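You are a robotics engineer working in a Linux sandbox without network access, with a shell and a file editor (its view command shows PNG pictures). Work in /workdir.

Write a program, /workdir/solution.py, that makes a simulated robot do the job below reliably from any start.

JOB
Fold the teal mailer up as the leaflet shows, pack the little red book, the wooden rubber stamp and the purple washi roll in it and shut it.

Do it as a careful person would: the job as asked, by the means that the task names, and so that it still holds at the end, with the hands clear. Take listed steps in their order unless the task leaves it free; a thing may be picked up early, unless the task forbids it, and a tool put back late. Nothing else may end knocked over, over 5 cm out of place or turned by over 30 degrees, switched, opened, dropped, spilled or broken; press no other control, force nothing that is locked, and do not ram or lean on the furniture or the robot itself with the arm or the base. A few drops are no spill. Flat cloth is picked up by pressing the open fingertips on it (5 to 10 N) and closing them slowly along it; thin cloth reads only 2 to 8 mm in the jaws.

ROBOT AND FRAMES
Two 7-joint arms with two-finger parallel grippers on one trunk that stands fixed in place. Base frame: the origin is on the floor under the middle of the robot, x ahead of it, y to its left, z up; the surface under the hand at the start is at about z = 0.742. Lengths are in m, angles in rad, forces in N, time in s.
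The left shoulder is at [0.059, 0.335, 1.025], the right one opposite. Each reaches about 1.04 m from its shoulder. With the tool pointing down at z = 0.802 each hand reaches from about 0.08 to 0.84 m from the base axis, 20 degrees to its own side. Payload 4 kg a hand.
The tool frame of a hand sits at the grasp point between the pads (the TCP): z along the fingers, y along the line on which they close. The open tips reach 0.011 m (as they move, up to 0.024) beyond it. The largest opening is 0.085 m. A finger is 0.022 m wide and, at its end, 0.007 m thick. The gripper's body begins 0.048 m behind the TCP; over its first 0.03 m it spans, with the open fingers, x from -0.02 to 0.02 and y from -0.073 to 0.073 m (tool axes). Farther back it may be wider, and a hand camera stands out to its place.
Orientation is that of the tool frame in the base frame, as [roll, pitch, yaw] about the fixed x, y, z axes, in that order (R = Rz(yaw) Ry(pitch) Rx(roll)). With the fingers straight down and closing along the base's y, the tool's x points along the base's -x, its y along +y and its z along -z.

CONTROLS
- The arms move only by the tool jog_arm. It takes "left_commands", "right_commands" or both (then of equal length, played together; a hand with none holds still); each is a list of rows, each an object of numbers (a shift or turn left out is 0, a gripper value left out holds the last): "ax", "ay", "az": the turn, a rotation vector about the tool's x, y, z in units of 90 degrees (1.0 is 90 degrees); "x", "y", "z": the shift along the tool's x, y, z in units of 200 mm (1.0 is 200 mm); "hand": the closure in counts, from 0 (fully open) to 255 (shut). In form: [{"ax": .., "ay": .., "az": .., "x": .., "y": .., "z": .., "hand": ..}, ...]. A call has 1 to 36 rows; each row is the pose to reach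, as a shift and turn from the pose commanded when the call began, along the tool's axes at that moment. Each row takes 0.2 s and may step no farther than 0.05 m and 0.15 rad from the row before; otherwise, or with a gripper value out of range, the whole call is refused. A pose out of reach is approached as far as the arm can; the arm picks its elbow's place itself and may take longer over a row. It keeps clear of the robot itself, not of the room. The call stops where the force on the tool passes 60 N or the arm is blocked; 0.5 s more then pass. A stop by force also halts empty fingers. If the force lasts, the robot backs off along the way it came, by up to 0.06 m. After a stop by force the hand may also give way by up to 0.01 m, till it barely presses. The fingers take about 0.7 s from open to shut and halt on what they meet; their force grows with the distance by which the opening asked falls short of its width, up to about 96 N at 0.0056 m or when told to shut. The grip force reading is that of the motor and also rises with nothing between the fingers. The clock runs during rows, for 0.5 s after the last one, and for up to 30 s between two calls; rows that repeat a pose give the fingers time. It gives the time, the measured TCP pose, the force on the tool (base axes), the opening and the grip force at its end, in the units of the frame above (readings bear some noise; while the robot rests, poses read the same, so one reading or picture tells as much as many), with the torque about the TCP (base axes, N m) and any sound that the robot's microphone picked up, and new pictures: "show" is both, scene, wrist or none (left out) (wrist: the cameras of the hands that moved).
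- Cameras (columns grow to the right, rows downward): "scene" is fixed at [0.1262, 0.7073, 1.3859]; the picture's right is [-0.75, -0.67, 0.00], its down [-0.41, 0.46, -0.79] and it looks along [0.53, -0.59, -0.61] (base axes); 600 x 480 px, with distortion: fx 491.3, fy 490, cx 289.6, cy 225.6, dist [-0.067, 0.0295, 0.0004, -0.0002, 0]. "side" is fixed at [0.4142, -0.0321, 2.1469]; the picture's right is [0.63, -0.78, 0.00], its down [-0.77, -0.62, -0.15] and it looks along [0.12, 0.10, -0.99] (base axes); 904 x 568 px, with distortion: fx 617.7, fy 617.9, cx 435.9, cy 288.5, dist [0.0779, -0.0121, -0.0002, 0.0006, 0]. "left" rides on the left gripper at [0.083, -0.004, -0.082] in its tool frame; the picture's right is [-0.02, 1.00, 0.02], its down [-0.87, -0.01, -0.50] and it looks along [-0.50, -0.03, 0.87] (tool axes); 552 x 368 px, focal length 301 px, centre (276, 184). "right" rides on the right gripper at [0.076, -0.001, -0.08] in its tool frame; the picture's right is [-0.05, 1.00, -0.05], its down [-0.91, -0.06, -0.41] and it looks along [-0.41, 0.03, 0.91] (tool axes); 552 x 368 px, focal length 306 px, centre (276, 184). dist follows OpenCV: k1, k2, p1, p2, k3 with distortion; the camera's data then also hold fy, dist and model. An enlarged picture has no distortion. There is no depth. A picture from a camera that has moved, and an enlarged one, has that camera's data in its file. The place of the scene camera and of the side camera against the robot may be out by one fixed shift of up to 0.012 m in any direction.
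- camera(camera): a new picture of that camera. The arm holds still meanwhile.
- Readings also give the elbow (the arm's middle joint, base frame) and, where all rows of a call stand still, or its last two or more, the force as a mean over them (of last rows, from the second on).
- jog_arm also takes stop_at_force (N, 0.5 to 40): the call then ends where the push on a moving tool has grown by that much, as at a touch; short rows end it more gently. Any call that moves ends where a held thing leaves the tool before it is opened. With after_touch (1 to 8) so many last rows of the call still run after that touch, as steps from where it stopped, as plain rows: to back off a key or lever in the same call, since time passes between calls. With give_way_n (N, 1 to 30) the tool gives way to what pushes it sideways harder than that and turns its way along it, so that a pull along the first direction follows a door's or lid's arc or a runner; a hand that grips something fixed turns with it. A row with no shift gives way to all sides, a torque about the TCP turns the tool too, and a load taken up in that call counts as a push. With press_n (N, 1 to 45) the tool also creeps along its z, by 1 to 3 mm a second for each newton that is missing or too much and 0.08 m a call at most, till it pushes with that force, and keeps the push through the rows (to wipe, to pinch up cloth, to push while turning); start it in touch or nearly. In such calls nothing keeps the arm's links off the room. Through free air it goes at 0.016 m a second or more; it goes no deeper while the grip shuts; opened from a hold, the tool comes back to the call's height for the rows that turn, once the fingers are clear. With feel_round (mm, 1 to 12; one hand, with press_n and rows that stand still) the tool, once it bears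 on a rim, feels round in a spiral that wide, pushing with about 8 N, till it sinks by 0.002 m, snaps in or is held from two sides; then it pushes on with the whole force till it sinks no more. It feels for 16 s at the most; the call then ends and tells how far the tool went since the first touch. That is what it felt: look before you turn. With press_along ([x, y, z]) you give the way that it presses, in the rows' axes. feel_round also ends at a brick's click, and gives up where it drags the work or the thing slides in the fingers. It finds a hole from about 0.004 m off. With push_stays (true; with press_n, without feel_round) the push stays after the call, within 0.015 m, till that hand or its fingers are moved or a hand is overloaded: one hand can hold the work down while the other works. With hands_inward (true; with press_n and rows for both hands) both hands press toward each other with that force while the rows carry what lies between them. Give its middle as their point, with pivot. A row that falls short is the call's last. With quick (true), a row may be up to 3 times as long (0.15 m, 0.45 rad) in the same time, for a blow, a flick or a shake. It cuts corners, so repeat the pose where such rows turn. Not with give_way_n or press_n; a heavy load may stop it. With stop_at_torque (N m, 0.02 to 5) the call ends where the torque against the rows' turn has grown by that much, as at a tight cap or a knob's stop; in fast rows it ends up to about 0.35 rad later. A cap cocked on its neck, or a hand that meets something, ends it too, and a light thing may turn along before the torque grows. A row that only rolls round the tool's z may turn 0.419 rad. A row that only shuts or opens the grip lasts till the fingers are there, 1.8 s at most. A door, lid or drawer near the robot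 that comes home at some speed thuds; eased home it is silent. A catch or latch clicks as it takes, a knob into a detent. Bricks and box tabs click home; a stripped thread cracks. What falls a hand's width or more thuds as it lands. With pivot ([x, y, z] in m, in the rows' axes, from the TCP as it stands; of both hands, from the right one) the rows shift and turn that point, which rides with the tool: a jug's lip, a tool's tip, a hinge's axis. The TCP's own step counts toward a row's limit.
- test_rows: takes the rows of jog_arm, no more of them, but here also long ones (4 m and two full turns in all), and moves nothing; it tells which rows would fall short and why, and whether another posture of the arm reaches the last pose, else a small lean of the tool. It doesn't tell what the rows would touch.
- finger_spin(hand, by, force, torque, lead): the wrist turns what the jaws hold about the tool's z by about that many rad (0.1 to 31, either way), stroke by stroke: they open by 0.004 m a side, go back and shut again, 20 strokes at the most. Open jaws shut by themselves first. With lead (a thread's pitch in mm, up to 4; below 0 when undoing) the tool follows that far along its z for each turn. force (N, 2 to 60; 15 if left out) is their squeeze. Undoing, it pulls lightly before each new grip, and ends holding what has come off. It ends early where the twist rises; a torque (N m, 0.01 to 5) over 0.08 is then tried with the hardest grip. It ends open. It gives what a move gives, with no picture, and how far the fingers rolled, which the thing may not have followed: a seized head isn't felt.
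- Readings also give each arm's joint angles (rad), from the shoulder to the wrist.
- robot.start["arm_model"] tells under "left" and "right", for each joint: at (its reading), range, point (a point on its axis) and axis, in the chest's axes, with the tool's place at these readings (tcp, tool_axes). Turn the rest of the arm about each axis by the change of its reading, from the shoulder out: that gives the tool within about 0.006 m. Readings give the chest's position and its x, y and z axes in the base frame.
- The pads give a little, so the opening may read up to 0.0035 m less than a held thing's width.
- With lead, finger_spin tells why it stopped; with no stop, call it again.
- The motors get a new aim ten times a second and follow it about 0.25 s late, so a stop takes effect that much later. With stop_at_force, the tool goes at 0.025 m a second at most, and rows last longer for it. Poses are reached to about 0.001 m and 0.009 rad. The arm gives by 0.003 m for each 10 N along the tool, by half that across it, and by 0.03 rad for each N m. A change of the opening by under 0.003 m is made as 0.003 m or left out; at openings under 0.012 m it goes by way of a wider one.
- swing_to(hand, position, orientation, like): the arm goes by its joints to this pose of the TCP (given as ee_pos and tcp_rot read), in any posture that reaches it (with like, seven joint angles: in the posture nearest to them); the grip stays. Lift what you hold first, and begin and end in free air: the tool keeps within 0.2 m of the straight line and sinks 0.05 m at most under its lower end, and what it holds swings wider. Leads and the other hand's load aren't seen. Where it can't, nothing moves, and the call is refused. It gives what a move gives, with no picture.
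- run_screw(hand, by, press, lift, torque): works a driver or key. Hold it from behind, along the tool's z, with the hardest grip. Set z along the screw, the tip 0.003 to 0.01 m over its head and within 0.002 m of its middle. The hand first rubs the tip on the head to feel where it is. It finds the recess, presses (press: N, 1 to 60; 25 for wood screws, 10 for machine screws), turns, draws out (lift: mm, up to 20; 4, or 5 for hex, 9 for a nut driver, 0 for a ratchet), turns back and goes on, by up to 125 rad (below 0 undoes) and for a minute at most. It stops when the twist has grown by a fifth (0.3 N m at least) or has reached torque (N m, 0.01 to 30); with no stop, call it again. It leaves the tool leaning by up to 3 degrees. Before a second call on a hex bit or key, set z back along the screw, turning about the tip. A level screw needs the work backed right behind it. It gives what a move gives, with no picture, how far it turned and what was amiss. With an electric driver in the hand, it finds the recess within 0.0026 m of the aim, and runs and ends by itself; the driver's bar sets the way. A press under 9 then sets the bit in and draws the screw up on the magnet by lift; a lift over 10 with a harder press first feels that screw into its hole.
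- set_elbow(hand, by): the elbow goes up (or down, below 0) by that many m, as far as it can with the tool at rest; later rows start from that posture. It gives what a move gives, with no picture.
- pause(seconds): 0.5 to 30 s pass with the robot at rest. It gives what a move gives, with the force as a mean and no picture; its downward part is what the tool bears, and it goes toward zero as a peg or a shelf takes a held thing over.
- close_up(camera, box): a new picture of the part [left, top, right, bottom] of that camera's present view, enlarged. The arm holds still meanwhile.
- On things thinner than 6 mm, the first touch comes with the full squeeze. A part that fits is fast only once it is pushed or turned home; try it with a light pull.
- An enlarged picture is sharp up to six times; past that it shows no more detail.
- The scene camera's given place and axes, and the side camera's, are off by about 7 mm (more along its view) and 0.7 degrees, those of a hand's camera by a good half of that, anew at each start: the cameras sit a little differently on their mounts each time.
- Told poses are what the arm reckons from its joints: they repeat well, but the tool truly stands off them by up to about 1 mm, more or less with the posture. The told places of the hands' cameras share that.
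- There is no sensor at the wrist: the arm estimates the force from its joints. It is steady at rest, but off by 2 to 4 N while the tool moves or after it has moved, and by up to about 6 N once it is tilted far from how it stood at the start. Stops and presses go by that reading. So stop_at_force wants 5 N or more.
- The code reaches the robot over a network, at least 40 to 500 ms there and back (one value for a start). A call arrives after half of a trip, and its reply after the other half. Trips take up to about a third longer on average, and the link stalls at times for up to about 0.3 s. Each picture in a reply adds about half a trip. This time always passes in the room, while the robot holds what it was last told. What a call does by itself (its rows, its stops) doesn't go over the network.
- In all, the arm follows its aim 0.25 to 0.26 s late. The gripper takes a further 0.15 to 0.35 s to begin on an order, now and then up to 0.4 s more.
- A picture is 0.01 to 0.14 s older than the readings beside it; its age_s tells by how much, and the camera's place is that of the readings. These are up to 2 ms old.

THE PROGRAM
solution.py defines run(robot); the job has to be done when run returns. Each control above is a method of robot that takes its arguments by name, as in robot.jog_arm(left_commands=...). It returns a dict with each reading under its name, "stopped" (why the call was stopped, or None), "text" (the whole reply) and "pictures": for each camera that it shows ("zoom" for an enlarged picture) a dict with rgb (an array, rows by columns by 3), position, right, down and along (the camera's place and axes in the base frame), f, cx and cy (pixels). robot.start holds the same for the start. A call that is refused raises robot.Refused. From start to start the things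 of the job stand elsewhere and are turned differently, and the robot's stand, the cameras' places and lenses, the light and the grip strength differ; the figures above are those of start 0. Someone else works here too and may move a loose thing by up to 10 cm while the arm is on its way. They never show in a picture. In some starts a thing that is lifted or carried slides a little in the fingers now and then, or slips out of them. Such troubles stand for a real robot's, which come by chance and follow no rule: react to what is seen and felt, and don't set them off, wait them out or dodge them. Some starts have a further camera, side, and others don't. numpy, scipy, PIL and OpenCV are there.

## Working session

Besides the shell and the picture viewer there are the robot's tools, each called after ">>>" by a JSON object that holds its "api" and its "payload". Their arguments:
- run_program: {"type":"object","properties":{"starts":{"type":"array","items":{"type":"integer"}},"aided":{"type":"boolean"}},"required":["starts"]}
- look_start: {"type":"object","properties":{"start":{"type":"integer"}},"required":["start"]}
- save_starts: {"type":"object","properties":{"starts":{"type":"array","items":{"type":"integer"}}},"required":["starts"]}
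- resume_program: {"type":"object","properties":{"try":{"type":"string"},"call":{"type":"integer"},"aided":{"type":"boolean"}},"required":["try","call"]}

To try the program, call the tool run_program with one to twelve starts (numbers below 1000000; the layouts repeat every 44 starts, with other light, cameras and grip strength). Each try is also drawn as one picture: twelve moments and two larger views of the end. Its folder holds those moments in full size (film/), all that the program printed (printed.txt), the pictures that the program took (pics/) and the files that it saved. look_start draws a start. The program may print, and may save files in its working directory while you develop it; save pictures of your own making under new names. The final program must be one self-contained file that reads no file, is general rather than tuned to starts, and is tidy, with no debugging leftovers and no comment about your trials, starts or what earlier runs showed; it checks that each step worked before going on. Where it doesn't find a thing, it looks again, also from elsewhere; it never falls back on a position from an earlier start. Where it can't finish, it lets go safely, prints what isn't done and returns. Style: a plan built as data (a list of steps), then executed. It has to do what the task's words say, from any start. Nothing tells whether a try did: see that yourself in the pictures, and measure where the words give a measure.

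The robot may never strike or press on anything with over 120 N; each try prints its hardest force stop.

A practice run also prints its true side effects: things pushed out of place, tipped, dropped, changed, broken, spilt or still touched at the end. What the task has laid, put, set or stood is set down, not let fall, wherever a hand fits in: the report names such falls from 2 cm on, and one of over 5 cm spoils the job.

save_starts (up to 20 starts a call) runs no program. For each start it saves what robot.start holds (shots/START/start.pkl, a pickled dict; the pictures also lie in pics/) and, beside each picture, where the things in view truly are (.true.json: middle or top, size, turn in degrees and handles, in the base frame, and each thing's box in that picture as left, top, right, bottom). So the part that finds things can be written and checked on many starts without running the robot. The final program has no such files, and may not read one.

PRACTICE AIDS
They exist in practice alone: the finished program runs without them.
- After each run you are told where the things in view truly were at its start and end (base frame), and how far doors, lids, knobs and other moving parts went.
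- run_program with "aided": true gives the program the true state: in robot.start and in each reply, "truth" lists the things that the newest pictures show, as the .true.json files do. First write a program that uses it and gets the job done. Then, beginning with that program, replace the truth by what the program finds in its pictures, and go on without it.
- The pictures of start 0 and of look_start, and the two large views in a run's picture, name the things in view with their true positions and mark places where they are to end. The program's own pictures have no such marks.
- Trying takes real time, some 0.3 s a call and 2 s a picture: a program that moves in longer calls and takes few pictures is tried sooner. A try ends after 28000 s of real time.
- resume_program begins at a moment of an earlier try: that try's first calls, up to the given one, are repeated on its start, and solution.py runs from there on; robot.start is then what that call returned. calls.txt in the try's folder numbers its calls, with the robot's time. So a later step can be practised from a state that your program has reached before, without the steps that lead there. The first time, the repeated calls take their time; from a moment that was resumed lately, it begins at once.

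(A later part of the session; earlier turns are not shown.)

>>> {"api": "run_program", "payload": {"starts": [10,2,0,5], "aided": true}}

```text
start 10: the program ran to its end; ended at 681 s after 396 calls; force stops 0; side effects: none; picture: runs/031_start10/film.png
truly, at the start (base frame, m): teal mailer middle [0.549, 0.338, 0.745], turned -120.0 degrees; little red book middle [0.617, -0.069, 0.757], turned 22.0 degrees; teal mailer inside top [0.553, 0.336, 0.747], turned -120.0 degrees; wooden rubber stamp middle [0.54, -0.074, 0.758], turned -66.0 degrees; purple washi roll middle [0.43, -0.046, 0.758], turned -7.0 degrees; order board middle [0.533, -0.063, 0.751], turned -89.0 degrees; folded red t-shirt middle [0.732, -0.263, 0.774]; teal mailer right front ear middle [0.407, 0.279, 0.745], turned to -0.0 degrees (shut 90.0, open 0.0); teal mailer front wall middle [0.467, 0.385, 0.745], turned to 0.0 degrees (shut 90.0, open 0.0); folded red t-shirt middle [0.736, -0.255, 0.754]; teal mailer right outer wall middle [0.482, 0.221, 0.745], turned to -0.0 degrees (shut 90.0, open 0.0); teal mailer right wall top middle [0.462, 0.186, 0.745], turned to 0.0 degrees (shut 90.0, open 0.0); teal mailer right inner wall middle [0.443, 0.152, 0.745], turned to 0.0 degrees (shut 90.0, open 0.0); teal mailer left front ear middle [0.528, 0.49, 0.745], turned to -0.0 degrees (shut 90.0, open 0.0); teal mailer right back ear middle [0.571, 0.186, 0.745], turned to 0.0 degrees (shut 90.0, open 0.0); teal mailer back wall middle [0.632, 0.29, 0.745], turned to -0.0 degrees (shut 90.0, open 0.0)
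truly, at the end (base frame, m): teal mailer middle [0.498, 0.207, 0.745], turned -88.0 degrees; little red book middle [0.498, 0.244, 0.754], turned -177.0 degrees; wooden rubber stamp middle [0.477, 0.181, 0.755], turned 3.0 degrees; purple washi roll middle [0.528, 0.177, 0.755], turned 66.0 degrees; teal mailer left wall top middle [0.495, 0.302, 0.819], turned to 86.0 degrees (shut 90.0, open 0.0); teal mailer right wall top middle [0.502, 0.112, 0.819], turned to 86.6 degrees (shut 90.0, open 0.0); teal mailer left lid wing middle [0.497, 0.292, 0.789], turned to 94.0 degrees (shut 90.0, open 0.0); teal mailer lid middle [0.499, 0.207, 0.816], turned to 91.5 degrees (shut 90.0, open 0.0); teal mailer left front ear middle [0.462, 0.301, 0.781], turned to 89.5 degrees (shut 90.0, open 0.0); teal mailer right back ear middle [0.534, 0.113, 0.78], turned to 89.5 degrees (shut 90.0, open 0.0); teal mailer left inner wall middle [0.495, 0.298, 0.783], turned to 93.5 degrees (shut 90.0, open 0.0); teal mailer left outer wall middle [0.495, 0.305, 0.782], turned to 89.6 degrees (shut 90.0, open 0.0); teal mailer right outer wall middle [0.502, 0.108, 0.782], turned to 89.6 degrees (shut 90.0, open 0.0); order board middle [0.541, -0.059, 0.751], turned -89.0 degrees; teal mailer right lid wing middle [0.504, 0.122, 0.789], turned to 93.2 degrees (shut 90.0, open 0.0); teal mailer left back ear middle [0.527, 0.303, 0.78], turned to 89.5 degrees (shut 90.0, open 0.0)
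truly, parts that move: teal mailer right front ear turns from 90 (shut) to 0 (open) degrees: -0 at the start, -77.5 to 172 on the way, 89.5 at the end; teal mailer front wall turns from 90 (shut) to 0 (open) degrees: 0 at the start, 0 to 161.1 on the way, 89.4 at the end; teal mailer right outer wall turns from 90 (shut) to 0 (open) degrees: -0 at the start, -0 to 90.4 on the way, 89.6 at the end; teal mailer right wall top turns from 90 (shut) to 0 (open) degrees: 0 at the start, -0.2 to 99 on the way, 86.6 at the end; teal mailer right inner wall turns from 90 (shut) to 0 (open) degrees: 0 at the start, 0 to 109.7 on the way, 92.8 at the end; teal mailer left front ear turns from 90 (shut) to 0 (open) degrees: -0 at the start, -77.5 to 171.9 on the way, 89.5 at the end; teal mailer right back ear turns from 90 (shut) to 0 (open) degrees: 0 at the start, -78.8 to 163.5 on the way, 89.5 at the end; teal mailer back wall turns from 90 (shut) to 0 (open) degrees: -0 at the start, -0 to 163 on the way, 90.8 at the end

start 2: the program ran to its end; ended at 686 s after 395 calls; force stops 0; side effects: none; picture: runs/031_start2/film.png
truly, at the start (base frame, m): teal mailer middle [0.419, 0.356, 0.742], turned -47.0 degrees; little red book middle [0.657, -0.078, 0.754], turned -87.0 degrees; teal mailer inside top [0.422, 0.359, 0.744], turned -47.0 degrees; wooden rubber stamp middle [0.58, -0.057, 0.755], turned -4.0 degrees; purple washi roll middle [0.468, -0.072, 0.755], turned 87.0 degrees; order board middle [0.568, -0.068, 0.747], turned -87.0 degrees; folded red t-shirt middle [0.663, -0.259, 0.77]; folded red t-shirt middle [0.668, -0.252, 0.75]; teal mailer back wall middle [0.489, 0.422, 0.742], turned to -0.0 degrees (shut 90.0, open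 0.0); teal mailer lid middle [0.558, 0.485, 0.742], turned to -0.0 degrees (shut 90.0, open 0.0); teal mailer left back ear middle [0.405, 0.509, 0.742], turned to 0.0 degrees (shut 90.0, open 0.0); teal mailer left lid wing middle [0.48, 0.569, 0.742], turned to 0.0 degrees (shut 90.0, open 0.0); teal mailer left outer wall middle [0.327, 0.455, 0.742], turned to -0.0 degrees (shut 90.0, open 0.0); teal mailer right back ear middle [0.571, 0.331, 0.742], turned to 0.0 degrees (shut 90.0, open 0.0); teal mailer right lid wing middle [0.636, 0.401, 0.742], turned to 0.0 degrees (shut 90.0, open 0.0); teal mailer tuck flap middle [0.624, 0.547, 0.742], turned to -0.0 degrees (shut 90.0, open 0.0)
truly, at the end (base frame, m): teal mailer middle [0.505, 0.177, 0.742], turned -79.0 degrees; little red book middle [0.479, 0.2, 0.751], turned 11.0 degrees; wooden rubber stamp middle [0.486, 0.147, 0.752], turned -169.0 degrees; purple washi roll middle [0.537, 0.152, 0.752], turned 169.0 degrees; teal mailer left wall top middle [0.487, 0.271, 0.815], turned to 88.8 degrees (shut 90.0, open 0.0); teal mailer right wall top middle [0.522, 0.084, 0.815], turned to 87.1 degrees (shut 90.0, open 0.0); teal mailer left lid wing middle [0.488, 0.261, 0.793], turned to 93.0 degrees (shut 90.0, open 0.0); teal mailer lid middle [0.507, 0.178, 0.82], turned to 84.8 degrees (shut 90.0, open 0.0); teal mailer right back ear middle [0.554, 0.09, 0.777], turned to 89.5 degrees (shut 90.0, open 0.0); teal mailer left front ear middle [0.455, 0.265, 0.778], turned to 89.5 degrees (shut 90.0, open 0.0); teal mailer left inner wall middle [0.488, 0.267, 0.779], turned to 90.6 degrees (shut 90.0, open 0.0); teal mailer left outer wall middle [0.486, 0.274, 0.779], turned to 89.6 degrees (shut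 90.0, open 0.0); order board middle [0.577, -0.062, 0.747], turned -87.0 degrees; teal mailer right lid wing middle [0.52, 0.093, 0.793], turned to 93.4 degrees (shut 90.0, open 0.0); teal mailer right outer wall middle [0.523, 0.08, 0.779], turned to 89.6 degrees (shut 90.0, open 0.0); teal mailer tuck flap middle [0.45, 0.167, 0.793], turned to 94.3 degrees (shut 90.0, open 0.0)
truly, parts that move: teal mailer back wall turns from 90 (shut) to 0 (open) degrees: -0 at the start, -0 to 163.1 on the way, 87.1 at the end; teal mailer lid turns from 90 (shut) to 0 (open) degrees: -0 at the start, -26.3 to 87.8 on the way, 84.8 at the end; teal mailer left back ear turns from 90 (shut) to 0 (open) degrees: 0 at the start, -78.8 to 167.5 on the way, 89.6 at the end; teal mailer left lid wing turns from 90 (shut) to 0 (open) degrees: 0 at the start, 0 to 158.5 on the way, 93 at the end; teal mailer left outer wall turns from 90 (shut) to 0 (open) degrees: -0 at the start, -0 to 90.4 on the way, 89.6 at the end; teal mailer right back ear turns from 90 (shut) to 0 (open) degrees: 0 at the start, -78.8 to 162.6 on the way, 89.5 at the end; teal mailer right lid wing turns from 90 (shut) to 0 (open) degrees: 0 at the start, -1.5 to 159.2 on the way, 93.4 at the end; teal mailer tuck flap turns from 90 (shut) to 0 (open) degrees: -0 at the start, -1 to 109.2 on the way, 94.3 at the end
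EXC

start 0: the program ran to its end; ended at 640 s after 386 calls; force stops 0; side effects: mailer back is still touched; mailer flap is still touched; picture: runs/031_start0/film.png
truly, at the start (base frame, m): teal mailer middle [0.489, 0.172, 0.743], turned -82.0 degrees; little red book middle [0.691, -0.164, 0.755], turned -112.0 degrees; teal mailer inside top [0.493, 0.172, 0.745], turned -82.0 degrees; wooden rubber stamp middle [0.609, -0.157, 0.756], turned -76.0 degrees; purple washi roll middle [0.526, -0.159, 0.755], turned 110.0 degrees; teal mailer back wall middle [0.584, 0.185, 0.743], turned to -0.0 degrees (shut 90.0, open 0.0); teal mailer left outer wall middle [0.471, 0.306, 0.743], turned to -0.0 degrees (shut 90.0, open 0.0); teal mailer left back ear middle [0.567, 0.305, 0.743], turned to 0.0 degrees (shut 90.0, open 0.0); teal mailer front wall middle [0.395, 0.159, 0.743], turned to -0.0 degrees (shut 90.0, open 0.0); teal mailer left front ear middle [0.38, 0.28, 0.743], turned to -0.0 degrees (shut 90.0, open 0.0); teal mailer left wall top middle [0.466, 0.345, 0.743], turned to 0.0 degrees (shut 90.0, open 0.0); teal mailer right outer wall middle [0.507, 0.038, 0.743], turned to -0.0 degrees (shut 90.0, open 0.0); teal mailer right back ear middle [0.599, 0.064, 0.743], turned to 0.0 degrees (shut 90.0, open 0.0); teal mailer lid middle [0.677, 0.197, 0.743], turned to -0.0 degrees (shut 90.0, open 0.0); teal mailer left inner wall middle [0.461, 0.384, 0.743], turned to 0.0 degrees (shut 90.0, open 0.0); teal mailer left lid wing middle [0.662, 0.31, 0.743], turned to 0.0 degrees (shut 90.0, open 0.0)
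truly, at the end (base frame, m): teal mailer middle [0.541, 0.032, 0.743], turned -67.0 degrees; little red book middle [0.53, 0.064, 0.752], turned 23.0 degrees; teal mailer inside top [0.544, 0.033, 0.745], turned -67.0 degrees; wooden rubber stamp middle [0.653, -0.159, 0.768], turned -77.0 degrees; purple washi roll middle [0.579, 0.01, 0.752], turned -156.0 degrees; teal mailer tuck flap middle [0.486, 0.009, 0.822], turned to 93.9 degrees (shut 90.0, open 0.0); teal mailer back wall middle [0.594, 0.054, 0.78], turned to 91.0 degrees (shut 90.0, open 0.0); teal mailer lid middle [0.544, 0.033, 0.835], turned to 69.7 degrees (shut 90.0, open 0.0); teal mailer left lid wing middle [0.502, 0.109, 0.809], turned to 91.4 degrees (shut 90.0, open 0.0); teal mailer left wall top middle [0.504, 0.12, 0.816], turned to 89.3 degrees (shut 90.0, open 0.0); teal mailer front wall middle [0.487, 0.009, 0.779], turned to 90.9 degrees (shut 90.0, open 0.0); teal mailer left inner wall middle [0.506, 0.116, 0.78], turned to 90.1 degrees (shut 90.0, open 0.0); teal mailer left front ear middle [0.475, 0.107, 0.778], turned to 89.5 degrees (shut 90.0, open 0.0); teal mailer left outer wall middle [0.503, 0.123, 0.78], turned to 89.6 degrees (shut 90.0, open 0.0); teal mailer right lid wing middle [0.568, -0.049, 0.809], turned to 93.5 degrees (shut 90.0, open 0.0); teal mailer right wall top middle [0.577, -0.056, 0.816], turned to 88.2 degrees (shut 90.0, open 0.0)
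truly, parts that move: teal mailer back wall turns from 90 (shut) to 0 (open) degrees: -0 at the start, -0 to 161.7 on the way, 91 at the end; teal mailer left outer wall turns from 90 (shut) to 0 (open) degrees: -0 at the start, -0 to 90.4 on the way, 89.6 at the end; teal mailer left back ear turns from 90 (shut) to 0 (open) degrees: 0 at the start, -74.3 to 163.8 on the way, 89.5 at the end; teal mailer front wall turns from 90 (shut) to 0 (open) degrees: -0 at the start, -0 to 161.3 on the way, 90.9 at the end; teal mailer left front ear turns from 90 (shut) to 0 (open) degrees: -0 at the start, -78.3 to 171 on the way, 89.5 at the end; teal mailer left wall top turns from 90 (shut) to 0 (open) degrees: 0 at the start, 0 to 99.1 on the way, 89.3 at the end; teal mailer right outer wall turns from 90 (shut) to 0 (open) degrees: -0 at the start, -0 to 90.3 on the way, 89.6 at the end; teal mailer right back ear turns from 90 (shut) to 0 (open) degrees: 0 at the start, -74.3 to 162.1 on the way, 89.5 at the end
EXC

start 5: the program ran to its end; ended at 565 s after 377 calls; force stops 1, the hardest at 63 N; side effects: mailer lid is still touched; mailer flap is still touched; picture: runs/031_start5/film.png
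truly, at the start (base frame, m): teal mailer middle [0.434, 0.279, 0.747], turned -76.0 degrees; little red book middle [0.521, -0.149, 0.759], turned 9.0 degrees; teal mailer inside top [0.438, 0.28, 0.748], turned -76.0 degrees; wooden rubber stamp middle [0.427, -0.119, 0.76], turned 87.0 degrees; purple washi roll middle [0.328, -0.123, 0.759], turned 137.0 degrees; order board middle [0.433, -0.133, 0.752], turned -91.0 degrees; teal mailer back wall middle [0.527, 0.302, 0.747], turned to -0.0 degrees (shut 90.0, open 0.0); teal mailer right back ear middle [0.555, 0.184, 0.747], turned to 0.0 degrees (shut 90.0, open 0.0); teal mailer right outer wall middle [0.467, 0.148, 0.747], turned to -0.0 degrees (shut 90.0, open 0.0); teal mailer front wall middle [0.342, 0.255, 0.747], turned to 0.0 degrees (shut 90.0, open 0.0); teal mailer left back ear middle [0.495, 0.42, 0.747], turned to 0.0 degrees (shut 90.0, open 0.0); teal mailer right inner wall middle [0.487, 0.071, 0.747], turned to 0.0 degrees (shut 90.0, open 0.0); teal mailer left outer wall middle [0.401, 0.409, 0.747], turned to -0.0 degrees (shut 90.0, open 0.0); teal mailer lid middle [0.618, 0.325, 0.747], turned to -0.0 degrees (shut 90.0, open 0.0); teal mailer right wall top middle [0.477, 0.109, 0.747], turned to 0.0 degrees (shut 90.0, open 0.0); teal mailer right front ear middle [0.373, 0.138, 0.747], turned to -0.0 degrees (shut 90.0, open 0.0)
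truly, at the end (base frame, m): teal mailer middle [0.487, 0.198, 0.761], turned -90.0 degrees; little red book middle [0.491, 0.24, 0.772], turned 175.0 degrees; wooden rubber stamp middle [0.461, 0.174, 0.765], turned -180.0 degrees; purple washi roll middle [0.509, 0.169, 0.777], turned -153.0 degrees; teal mailer lid middle [0.492, 0.198, 0.894], turned to 19.0 degrees (shut 90.0, open 0.0); teal mailer tuck flap middle [0.459, 0.198, 0.908], turned to 143.5 degrees (shut 90.0, open 0.0); teal mailer back wall middle [0.534, 0.199, 0.811], turned to 91.1 degrees (shut 90.0, open 0.0); teal mailer right lid wing middle [0.471, 0.105, 0.879], turned to 77.8 degrees (shut 90.0, open 0.0); teal mailer right back ear middle [0.51, 0.103, 0.803], turned to 89.5 degrees (shut 90.0, open 0.0); teal mailer right wall top middle [0.47, 0.103, 0.832], turned to 95.1 degrees (shut 90.0, open 0.0); teal mailer right inner wall middle [0.479, 0.106, 0.797], turned to 85.2 degrees (shut 90.0, open 0.0); teal mailer right outer wall middle [0.479, 0.1, 0.797], turned to 89.7 degrees (shut 90.0, open 0.0); teal mailer left lid wing middle [0.469, 0.284, 0.878], turned to 92.7 degrees (shut 90.0, open 0.0); teal mailer front wall middle [0.42, 0.198, 0.782], turned to 89.7 degrees (shut 90.0, open 0.0); teal mailer left wall top middle [0.468, 0.293, 0.832], turned to 91.9 degrees (shut 90.0, open 0.0); teal mailer left inner wall middle [0.477, 0.29, 0.797], turned to 87.6 degrees (shut 90.0, open 0.0)
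truly, parts that move: teal mailer back wall turns from 90 (shut) to 0 (open) degrees: -0 at the start, -0 to 163.1 on the way, 91.1 at the end; teal mailer right back ear turns from 90 (shut) to 0 (open) degrees: 0 at the start, -78.8 to 163.1 on the way, 89.5 at the end; teal mailer right outer wall turns from 90 (shut) to 0 (open) degrees: -0 at the start, -0 to 90.4 on the way, 89.7 at the end; teal mailer front wall turns from 90 (shut) to 0 (open) degrees: 0 at the start, 0 to 161.4 on the way, 89.7 at the end; teal mailer left back ear turns from 90 (shut) to 0 (open) degrees: 0 at the start, -78.8 to 164.8 on the way, 89.5 at the end; teal mailer right inner wall turns from 90 (shut) to 0 (open) degrees: 0 at the start, 0 to 109.4 on the way, 85.2 at the end; teal mailer left outer wall turns from 90 (shut) to 0 (open) degrees: -0 at the start, -0 to 90.4 on the way, 89.6 at the end; teal mailer lid turns from 90 (shut) to 0 (open) degrees: -0 at the start, -32.4 to 19.6 on the way, 19 at the end
EXC
```

```bash
cd /workdir && wc -l src/*.py dev/*.py && cat src/a_core.py
```

```text
  307 src/a_core.py
  376 src/d_fold.py
   55 src/e_pack.py
  124 src/f_shut.py
   57 src/z_plan.py
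  123 dev/dry.py
   19 dev/e1.py
   31 dev/e2.py
   18 dev/e3.py
    7 dev/ed.py
   31 dev/find.py
   98 dev/harness.py
  127 dev/lib.py
   12 dev/mont.py
    7 dev/peek.py
   22 dev/rect.py
 1414 total
"""Fold a roll-end mailer, pack three things in it and shut it.

Lengths are in mm and angles in degrees, except where the robot is spoken to. The work is laid out in
the mailer's frame: origin on the table under the middle of its floor, x to the lid, y to the left, z up.
"""
import re
from collections import namedtuple

import cv2
import numpy as np
from scipy.optimize import least_squares
from scipy.spatial.transform import Rotation

X, Y, Z = np.eye(3)
SIDE = {"left": 1, "right": -1}
OTHER = {"left": "right", "right": "left"}


class Failed(Exception):
    """A step did not do what it should."""


def sin(angle):
    return np.sin(np.radians(angle))


def cos(angle):
    return np.cos(np.radians(angle))


def bearing(vector):
    return np.degrees(np.arctan2(vector[1], vector[0]))


def wrap(angle, period=360):
    return (angle + period / 2) % period - period / 2


def turn(axis, angle=1.0):
    """The rotation about an axis by its length times the angle."""
    return Rotation.from_rotvec(np.radians(np.asarray(axis, float) * angle)).as_matrix()


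def spread(first, last, step):
    """Even steps from first to last, both included."""
    return np.linspace(first, last, int(np.ceil(abs(last - first) / step)) + 1)


# ---------------------------------------------------------------- the mailer

CARD = 3.0
Panel = namedtuple("Panel", "parent hinge out outline")


def cut_blank():
    """The panels as they lie flat: parent, a point of the crease, the way out from it, the outline."""
    def panel(parent, hinge, out, outline, flip=(1, 1)):
        return Panel(parent, np.append(np.multiply(hinge, flip), CARD / 2),
                     np.append(np.multiply(out, flip), 0.0), np.multiply(outline, flip).astype(float))

    def mirrored(half, flip):
        return half + [tuple(np.multiply(corner, flip)) for corner in reversed(half)]

    ear = [(63, 95), (131, 95), (128, 126), (114.5, 149.5), (66.5, 149.5), (63, 146)]
    inner = [(56.3, 177.9), (53.2, 249.5), (43, 249.5), (41, 252.5), (23, 252.5), (21, 249.5)]
    wing = [(135, 87), (137, 100), (143, 113), (152, 125), (165, 138), (182, 151), (218, 151), (240, 87)]
    front = [(-59, 95), (-132, 95), (-132, 12), (-123.5, 8.5), (-120, 2)]
    flap = [(246.7, 83), (293, 83), (303, 80), (310, 73), (313, 63)]
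    panels = {
        "floor": panel(None, (0, 0), (1, 0), mirrored([(-59, 98.2), (59, 98.2)], (1, -1))),
        "front": panel("floor", (-59, 0), (-1, 0), mirrored(front, (1, -1))),
        "back": panel("floor", (59, 0), (1, 0), mirrored([(59, 95), (132, 95)], (1, -1))),
        "lid": panel("back", (132, 0), (1, 0), mirrored([(132, 87), (246.7, 87)], (1, -1))),
        "flap": panel("lid", (246.7, 0), (1, 0), mirrored(flap, (1, -1))),
    }
    for side, s in SIDE.items():
        panels[side + " front ear"] = panel("front", (59, 95), (0, 1), ear, (-1, s))
        panels[side + " back ear"] = panel("back", (59, 95), (0, 1), ear, (1, s))
        panels[side + " outer"] = panel("floor", (0, 98.2), (0, 1), mirrored([(60.5, 98.2), (60.5, 171.3)], (-1, 1)), (1, s))
        panels[side + " top"] = panel(side + " outer", (0, 171.3), (0, 1), mirrored([(56.3, 171.3), (56.3, 177.9)], (-1, 1)), (1, s))
        panels[side + " inner"] = panel(side + " top", (0, 177.9), (0, 1), mirrored(inner, (-1, 1)), (1, s))
        panels[side + " wing"] = panel("lid", (132, 87), (0, 1), wing, (1, s))
    return panels


PANELS = cut_blank()


class Mailer:
    """What is known of the mailer: where it is and how far each crease is bent."""

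    def __init__(self, origin=(0, 0, 0), yaw=0.0):
        self.origin = np.array(origin, float)
        self.yaw = yaw
        self.bend = dict.fromkeys(PANELS, 0.0)

    @property
    def axes(self):
        return turn(Z, self.yaw)

    def to_base(self, points):
        return np.asarray(points, float) @ self.axes.T + self.origin

    def from_base(self, points):
        return (np.asarray(points, float) - self.origin) @ self.axes

    def placements(self):
        """For each panel, the rotation and shift that take it from lying flat to where it is now."""
        placed = {}
        for name, panel in PANELS.items():
            rotation, shift = placed.get(panel.parent, (np.eye(3), np.zeros(3)))
            bent = rotation @ turn(np.cross(panel.out, Z), self.bend[name])
            placed[name] = bent, shift + (rotation - bent) @ panel.hinge
        return placed

    def bent(self, **bends):
        """The mailer as it would be with these creases bent otherwise."""
        other = Mailer(self.origin, self.yaw)
        other.bend = {**self.bend, **bends}
        return other

    def spot(self, name, point):
        """Where a point of a panel, given as on the flat blank, is now."""
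        rotation, shift = self.placements()[name]
        return rotation @ point + shift

    def crease(self, name, at=None):
        """A panel's crease as it stands now, abreast of the point of the flat blank that is given."""
        panel = PANELS[name]
        rotation, shift = self.placements()[panel.parent]
        point = panel.hinge if at is None else np.append(at, CARD / 2)
        point = point - panel.out * ((point - panel.hinge) @ panel.out)
        return Crease(rotation @ point + shift, rotation @ panel.out, rotation @ Z)


class Crease(namedtuple("Crease", "point out up")):
    """A point on a crease, the way its panel runs when unbent, and the way it bends from there."""

    def along(self, angle):
        return self.out * cos(angle) + self.up * sin(angle)

    def ahead(self, angle):
        return self.along(angle + 90)

    def back_face(self, angle, radius):
        return self.point + radius * self.along(angle) - CARD / 2 * self.ahead(angle)

    def carry(self, point, angle):
        """Where a point gets to that turns about the crease by this angle."""
        return self.point + turn(np.cross(self.out, self.up), angle) @ (point - self.point)


# ---------------------------------------------------------------- the hands

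OPEN = 85.0
TIP, BACKING, HALF_FINGER = 7.0, 12.0, 11.0
Pose = namedtuple("Pose", "tcp rotation width")
SHORT = re.compile(r"short by ([\d.]+) m and ([\d.]+) rad")


def stance(camera, lean=(0, 0)):
    """A hand pointing down with its camera at this bearing, then leaning so far toward x and y."""
    return turn([-lean[1], lean[0], 0]) @ turn(Z, camera) @ np.diag([1.0, -1.0, -1.0])


def stance_angles(hand, rotation):
    """The camera's bearing, within the wrist's range, and the lean of a hand."""
    up = -rotation[:, 2]
    lean = up[:2] / max(np.hypot(*up[:2]), 1e-9) * np.degrees(np.arccos(np.clip(up[2], -1, 1)))
    camera = bearing(turn([lean[1], -lean[0], 0]) @ rotation[:, 0])
    middle = -45 * SIDE[hand]
    return np.array([middle + wrap(camera - middle), *lean])


def tip_reach(width):
    """How far the fingertips stand beyond the TCP at this opening."""
    return 11 + 57 * (np.sqrt(1 - (max(width, 0) / 114 - 0.0976) ** 2) - 0.7617)


def tips_at(point, rotation, width=0.0):
    """The pose that puts the middle between the fingertips at the point."""
    return Pose(np.asarray(point, float) - rotation[:, 2] * tip_reach(width), rotation, width)


def tips_of(pose):
    return pose.tcp + pose.rotation[:, 2] * tip_reach(pose.width)


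def finger_stands_out(rotation, back, direction):
    """How far a fingertip, whose back faces the given way, stands out in a direction from the end of its pad."""
    x, _, z = rotation.T @ direction
    y = back @ direction
    return max(HALF_FINGER * abs(x) + TIP * max(y, 0), 7 * abs(x) + BACKING * y - 9 * z)


class Hands:
    """Moves the hands through poses that are given in the mailer's frame."""

    def __init__(self, robot, mailer):
        self.robot, self.mailer = robot, mailer
        self.reading = robot.start
        self.aim = {hand: self.read_pose(hand) for hand in SIDE}
        self.clicks = 0

    def read_pose(self, hand):
        return Pose(np.array(self.reading[hand + "_ee_pos"]) * 1000,
                    Rotation.from_euler("xyz", self.reading[hand + "_tcp_rot"]).as_matrix(),
                    self.reading[hand + "_gripper_width"] * 1000)

    def take_aim_from_reading(self, hand):
        self.aim[hand] = self.read_pose(hand)._replace(width=self.aim[hand].width)

    def swing(self, hand, pose, like):
        goal = Pose(self.mailer.to_base(pose.tcp), self.mailer.axes @ pose.rotation, self.aim[hand].width)
        self.reading = self.robot.swing_to(hand=hand, position=(goal.tcp / 1000).tolist(), like=list(like),
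                                           orientation=Rotation.from_matrix(goal.rotation).as_euler("xyz").tolist())
        self.aim[hand] = goal

    def in_mailer_frame(self, pose):
        return Pose(self.mailer.from_base(pose.tcp), self.mailer.axes.T @ pose.rotation, pose.width)

    def asked(self, hand):
        return self.in_mailer_frame(self.aim[hand])

    def tips(self, hand):
        return tips_of(self.in_mailer_frame(self.read_pose(hand)))

    def width(self, hand):
        return self.read_pose(hand).width

    def force(self, hand):
        return np.array(self.reading[hand + "_wrist_force"]) @ self.mailer.axes

    def shifted(self, hand, by=(0, 0, 0), width=None):
        pose = self.asked(hand)
        return Pose(pose.tcp + by, pose.rotation, pose.width if width is None else width)

    def go(self, hand, *poses, **options):
        return self.go_together({hand: poses}, **options)

    def go_freely(self, paths):
        """A move that ends in free air, where it shows if the robot has shifted its aim on some earlier touch."""
        self.go_together(paths)
        for hand in paths:
            if np.linalg.norm(self.read_pose(hand).tcp - self.aim[hand].tcp) > 2.0:
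                try:
                    self.swing(hand, self.asked(hand), self.reading[hand + "_joint angles"])
                except self.robot.Refused:
                    self.take_aim_from_reading(hand)

    def go_together(self, paths, step=40.0, rest=0, **options):
        """Follow a list of poses with each hand. Tells whether they got to the end without a touch or a loss."""
        rows, undisturbed = self.cut_into_rows(paths, step), True
        rows += rows[-1:] * rest
        while rows:
            chunk = rows[:36]
            commands = {hand + "_commands": [self.row(hand, poses[hand]) for poses in chunk] for hand in paths}
            self.reading = self.robot.jog_arm(**commands, **options)
            self.aim.update(chunk[-1])
            self.clicks += self.reading["text"].count("click")
            stopped = self.reading["stopped"] or ""
            if not stopped and "approached as far as" not in self.reading["text"]:
                rows = rows[36:]
                continue
            for hand in paths:
                self.take_aim_from_reading(hand)
            if not stopped and all(float(m) < 0.008 and float(rad) < 0.1 for m, rad in SHORT.findall(self.reading["text"])):
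                rows = rows[36:]
            elif "left the tool" in stopped:
                left = rows[int(re.search(r"row (\d+)", stopped)[1]) - 1:] if "row" in stopped else rows[len(chunk) - 1:]
                rows = self.cut_into_rows({hand: [self.in_mailer_frame(poses[hand]) for poses in left] for hand in paths}, 40)
                undisturbed = False
            elif stopped and "stop_at_force" in options:
                return False
            else:
                raise Failed("a move fell short: " + (stopped or "out of reach"))
        return undisturbed

    def cut_into_rows(self, paths, step):
        rows, now = [], {hand: self.aim[hand] for hand in paths}
        for index in range(max(map(len, paths.values()))):
            legs, count = {}, 1
            for hand, poses in paths.items():
                pose = poses[min(index, len(poses) - 1)]
                goal = Pose(self.mailer.to_base(pose.tcp), self.mailer.axes @ pose.rotation, pose.width)
                start, end = (np.array([*p.tcp, *stance_angles(hand, p.rotation), p.width]) for p in (now[hand], goal))
                change = end - start
                count = max(count, np.linalg.norm(change[:3]) / step, np.linalg.norm(change[3:6]) / 8.0)
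                legs[hand], now[hand] = (start, change), goal
            count = int(np.ceil(count - 1e-6))
            while True:
                cut = [{hand: Pose(v[:3], stance(v[3], v[4:6]), v[6]) for hand, (start, change) in legs.items()
                        for v in [start + change * k / count]} for k in range(count + 1)]
                if all(np.trace(a[hand].rotation.T @ b[hand].rotation) > 1 + 2 * np.cos(0.146)
                       for a, b in zip(cut, cut[1:]) for hand in legs):
                    break
                count += 1
            rows += cut[1:]
        return rows

    def row(self, hand, pose):
        aim = self.aim[hand]
        shift = aim.rotation.T @ (pose.tcp - aim.tcp) / 200
        twist = Rotation.from_matrix(aim.rotation.T @ pose.rotation).as_rotvec() / (np.pi / 2)
        closure = np.clip(255 * (1 - pose.width / OPEN), 0, 255)
        return dict(zip(("x", "y", "z", "ax", "ay", "az", "hand"), map(float, (*shift, *twist, closure))))
```

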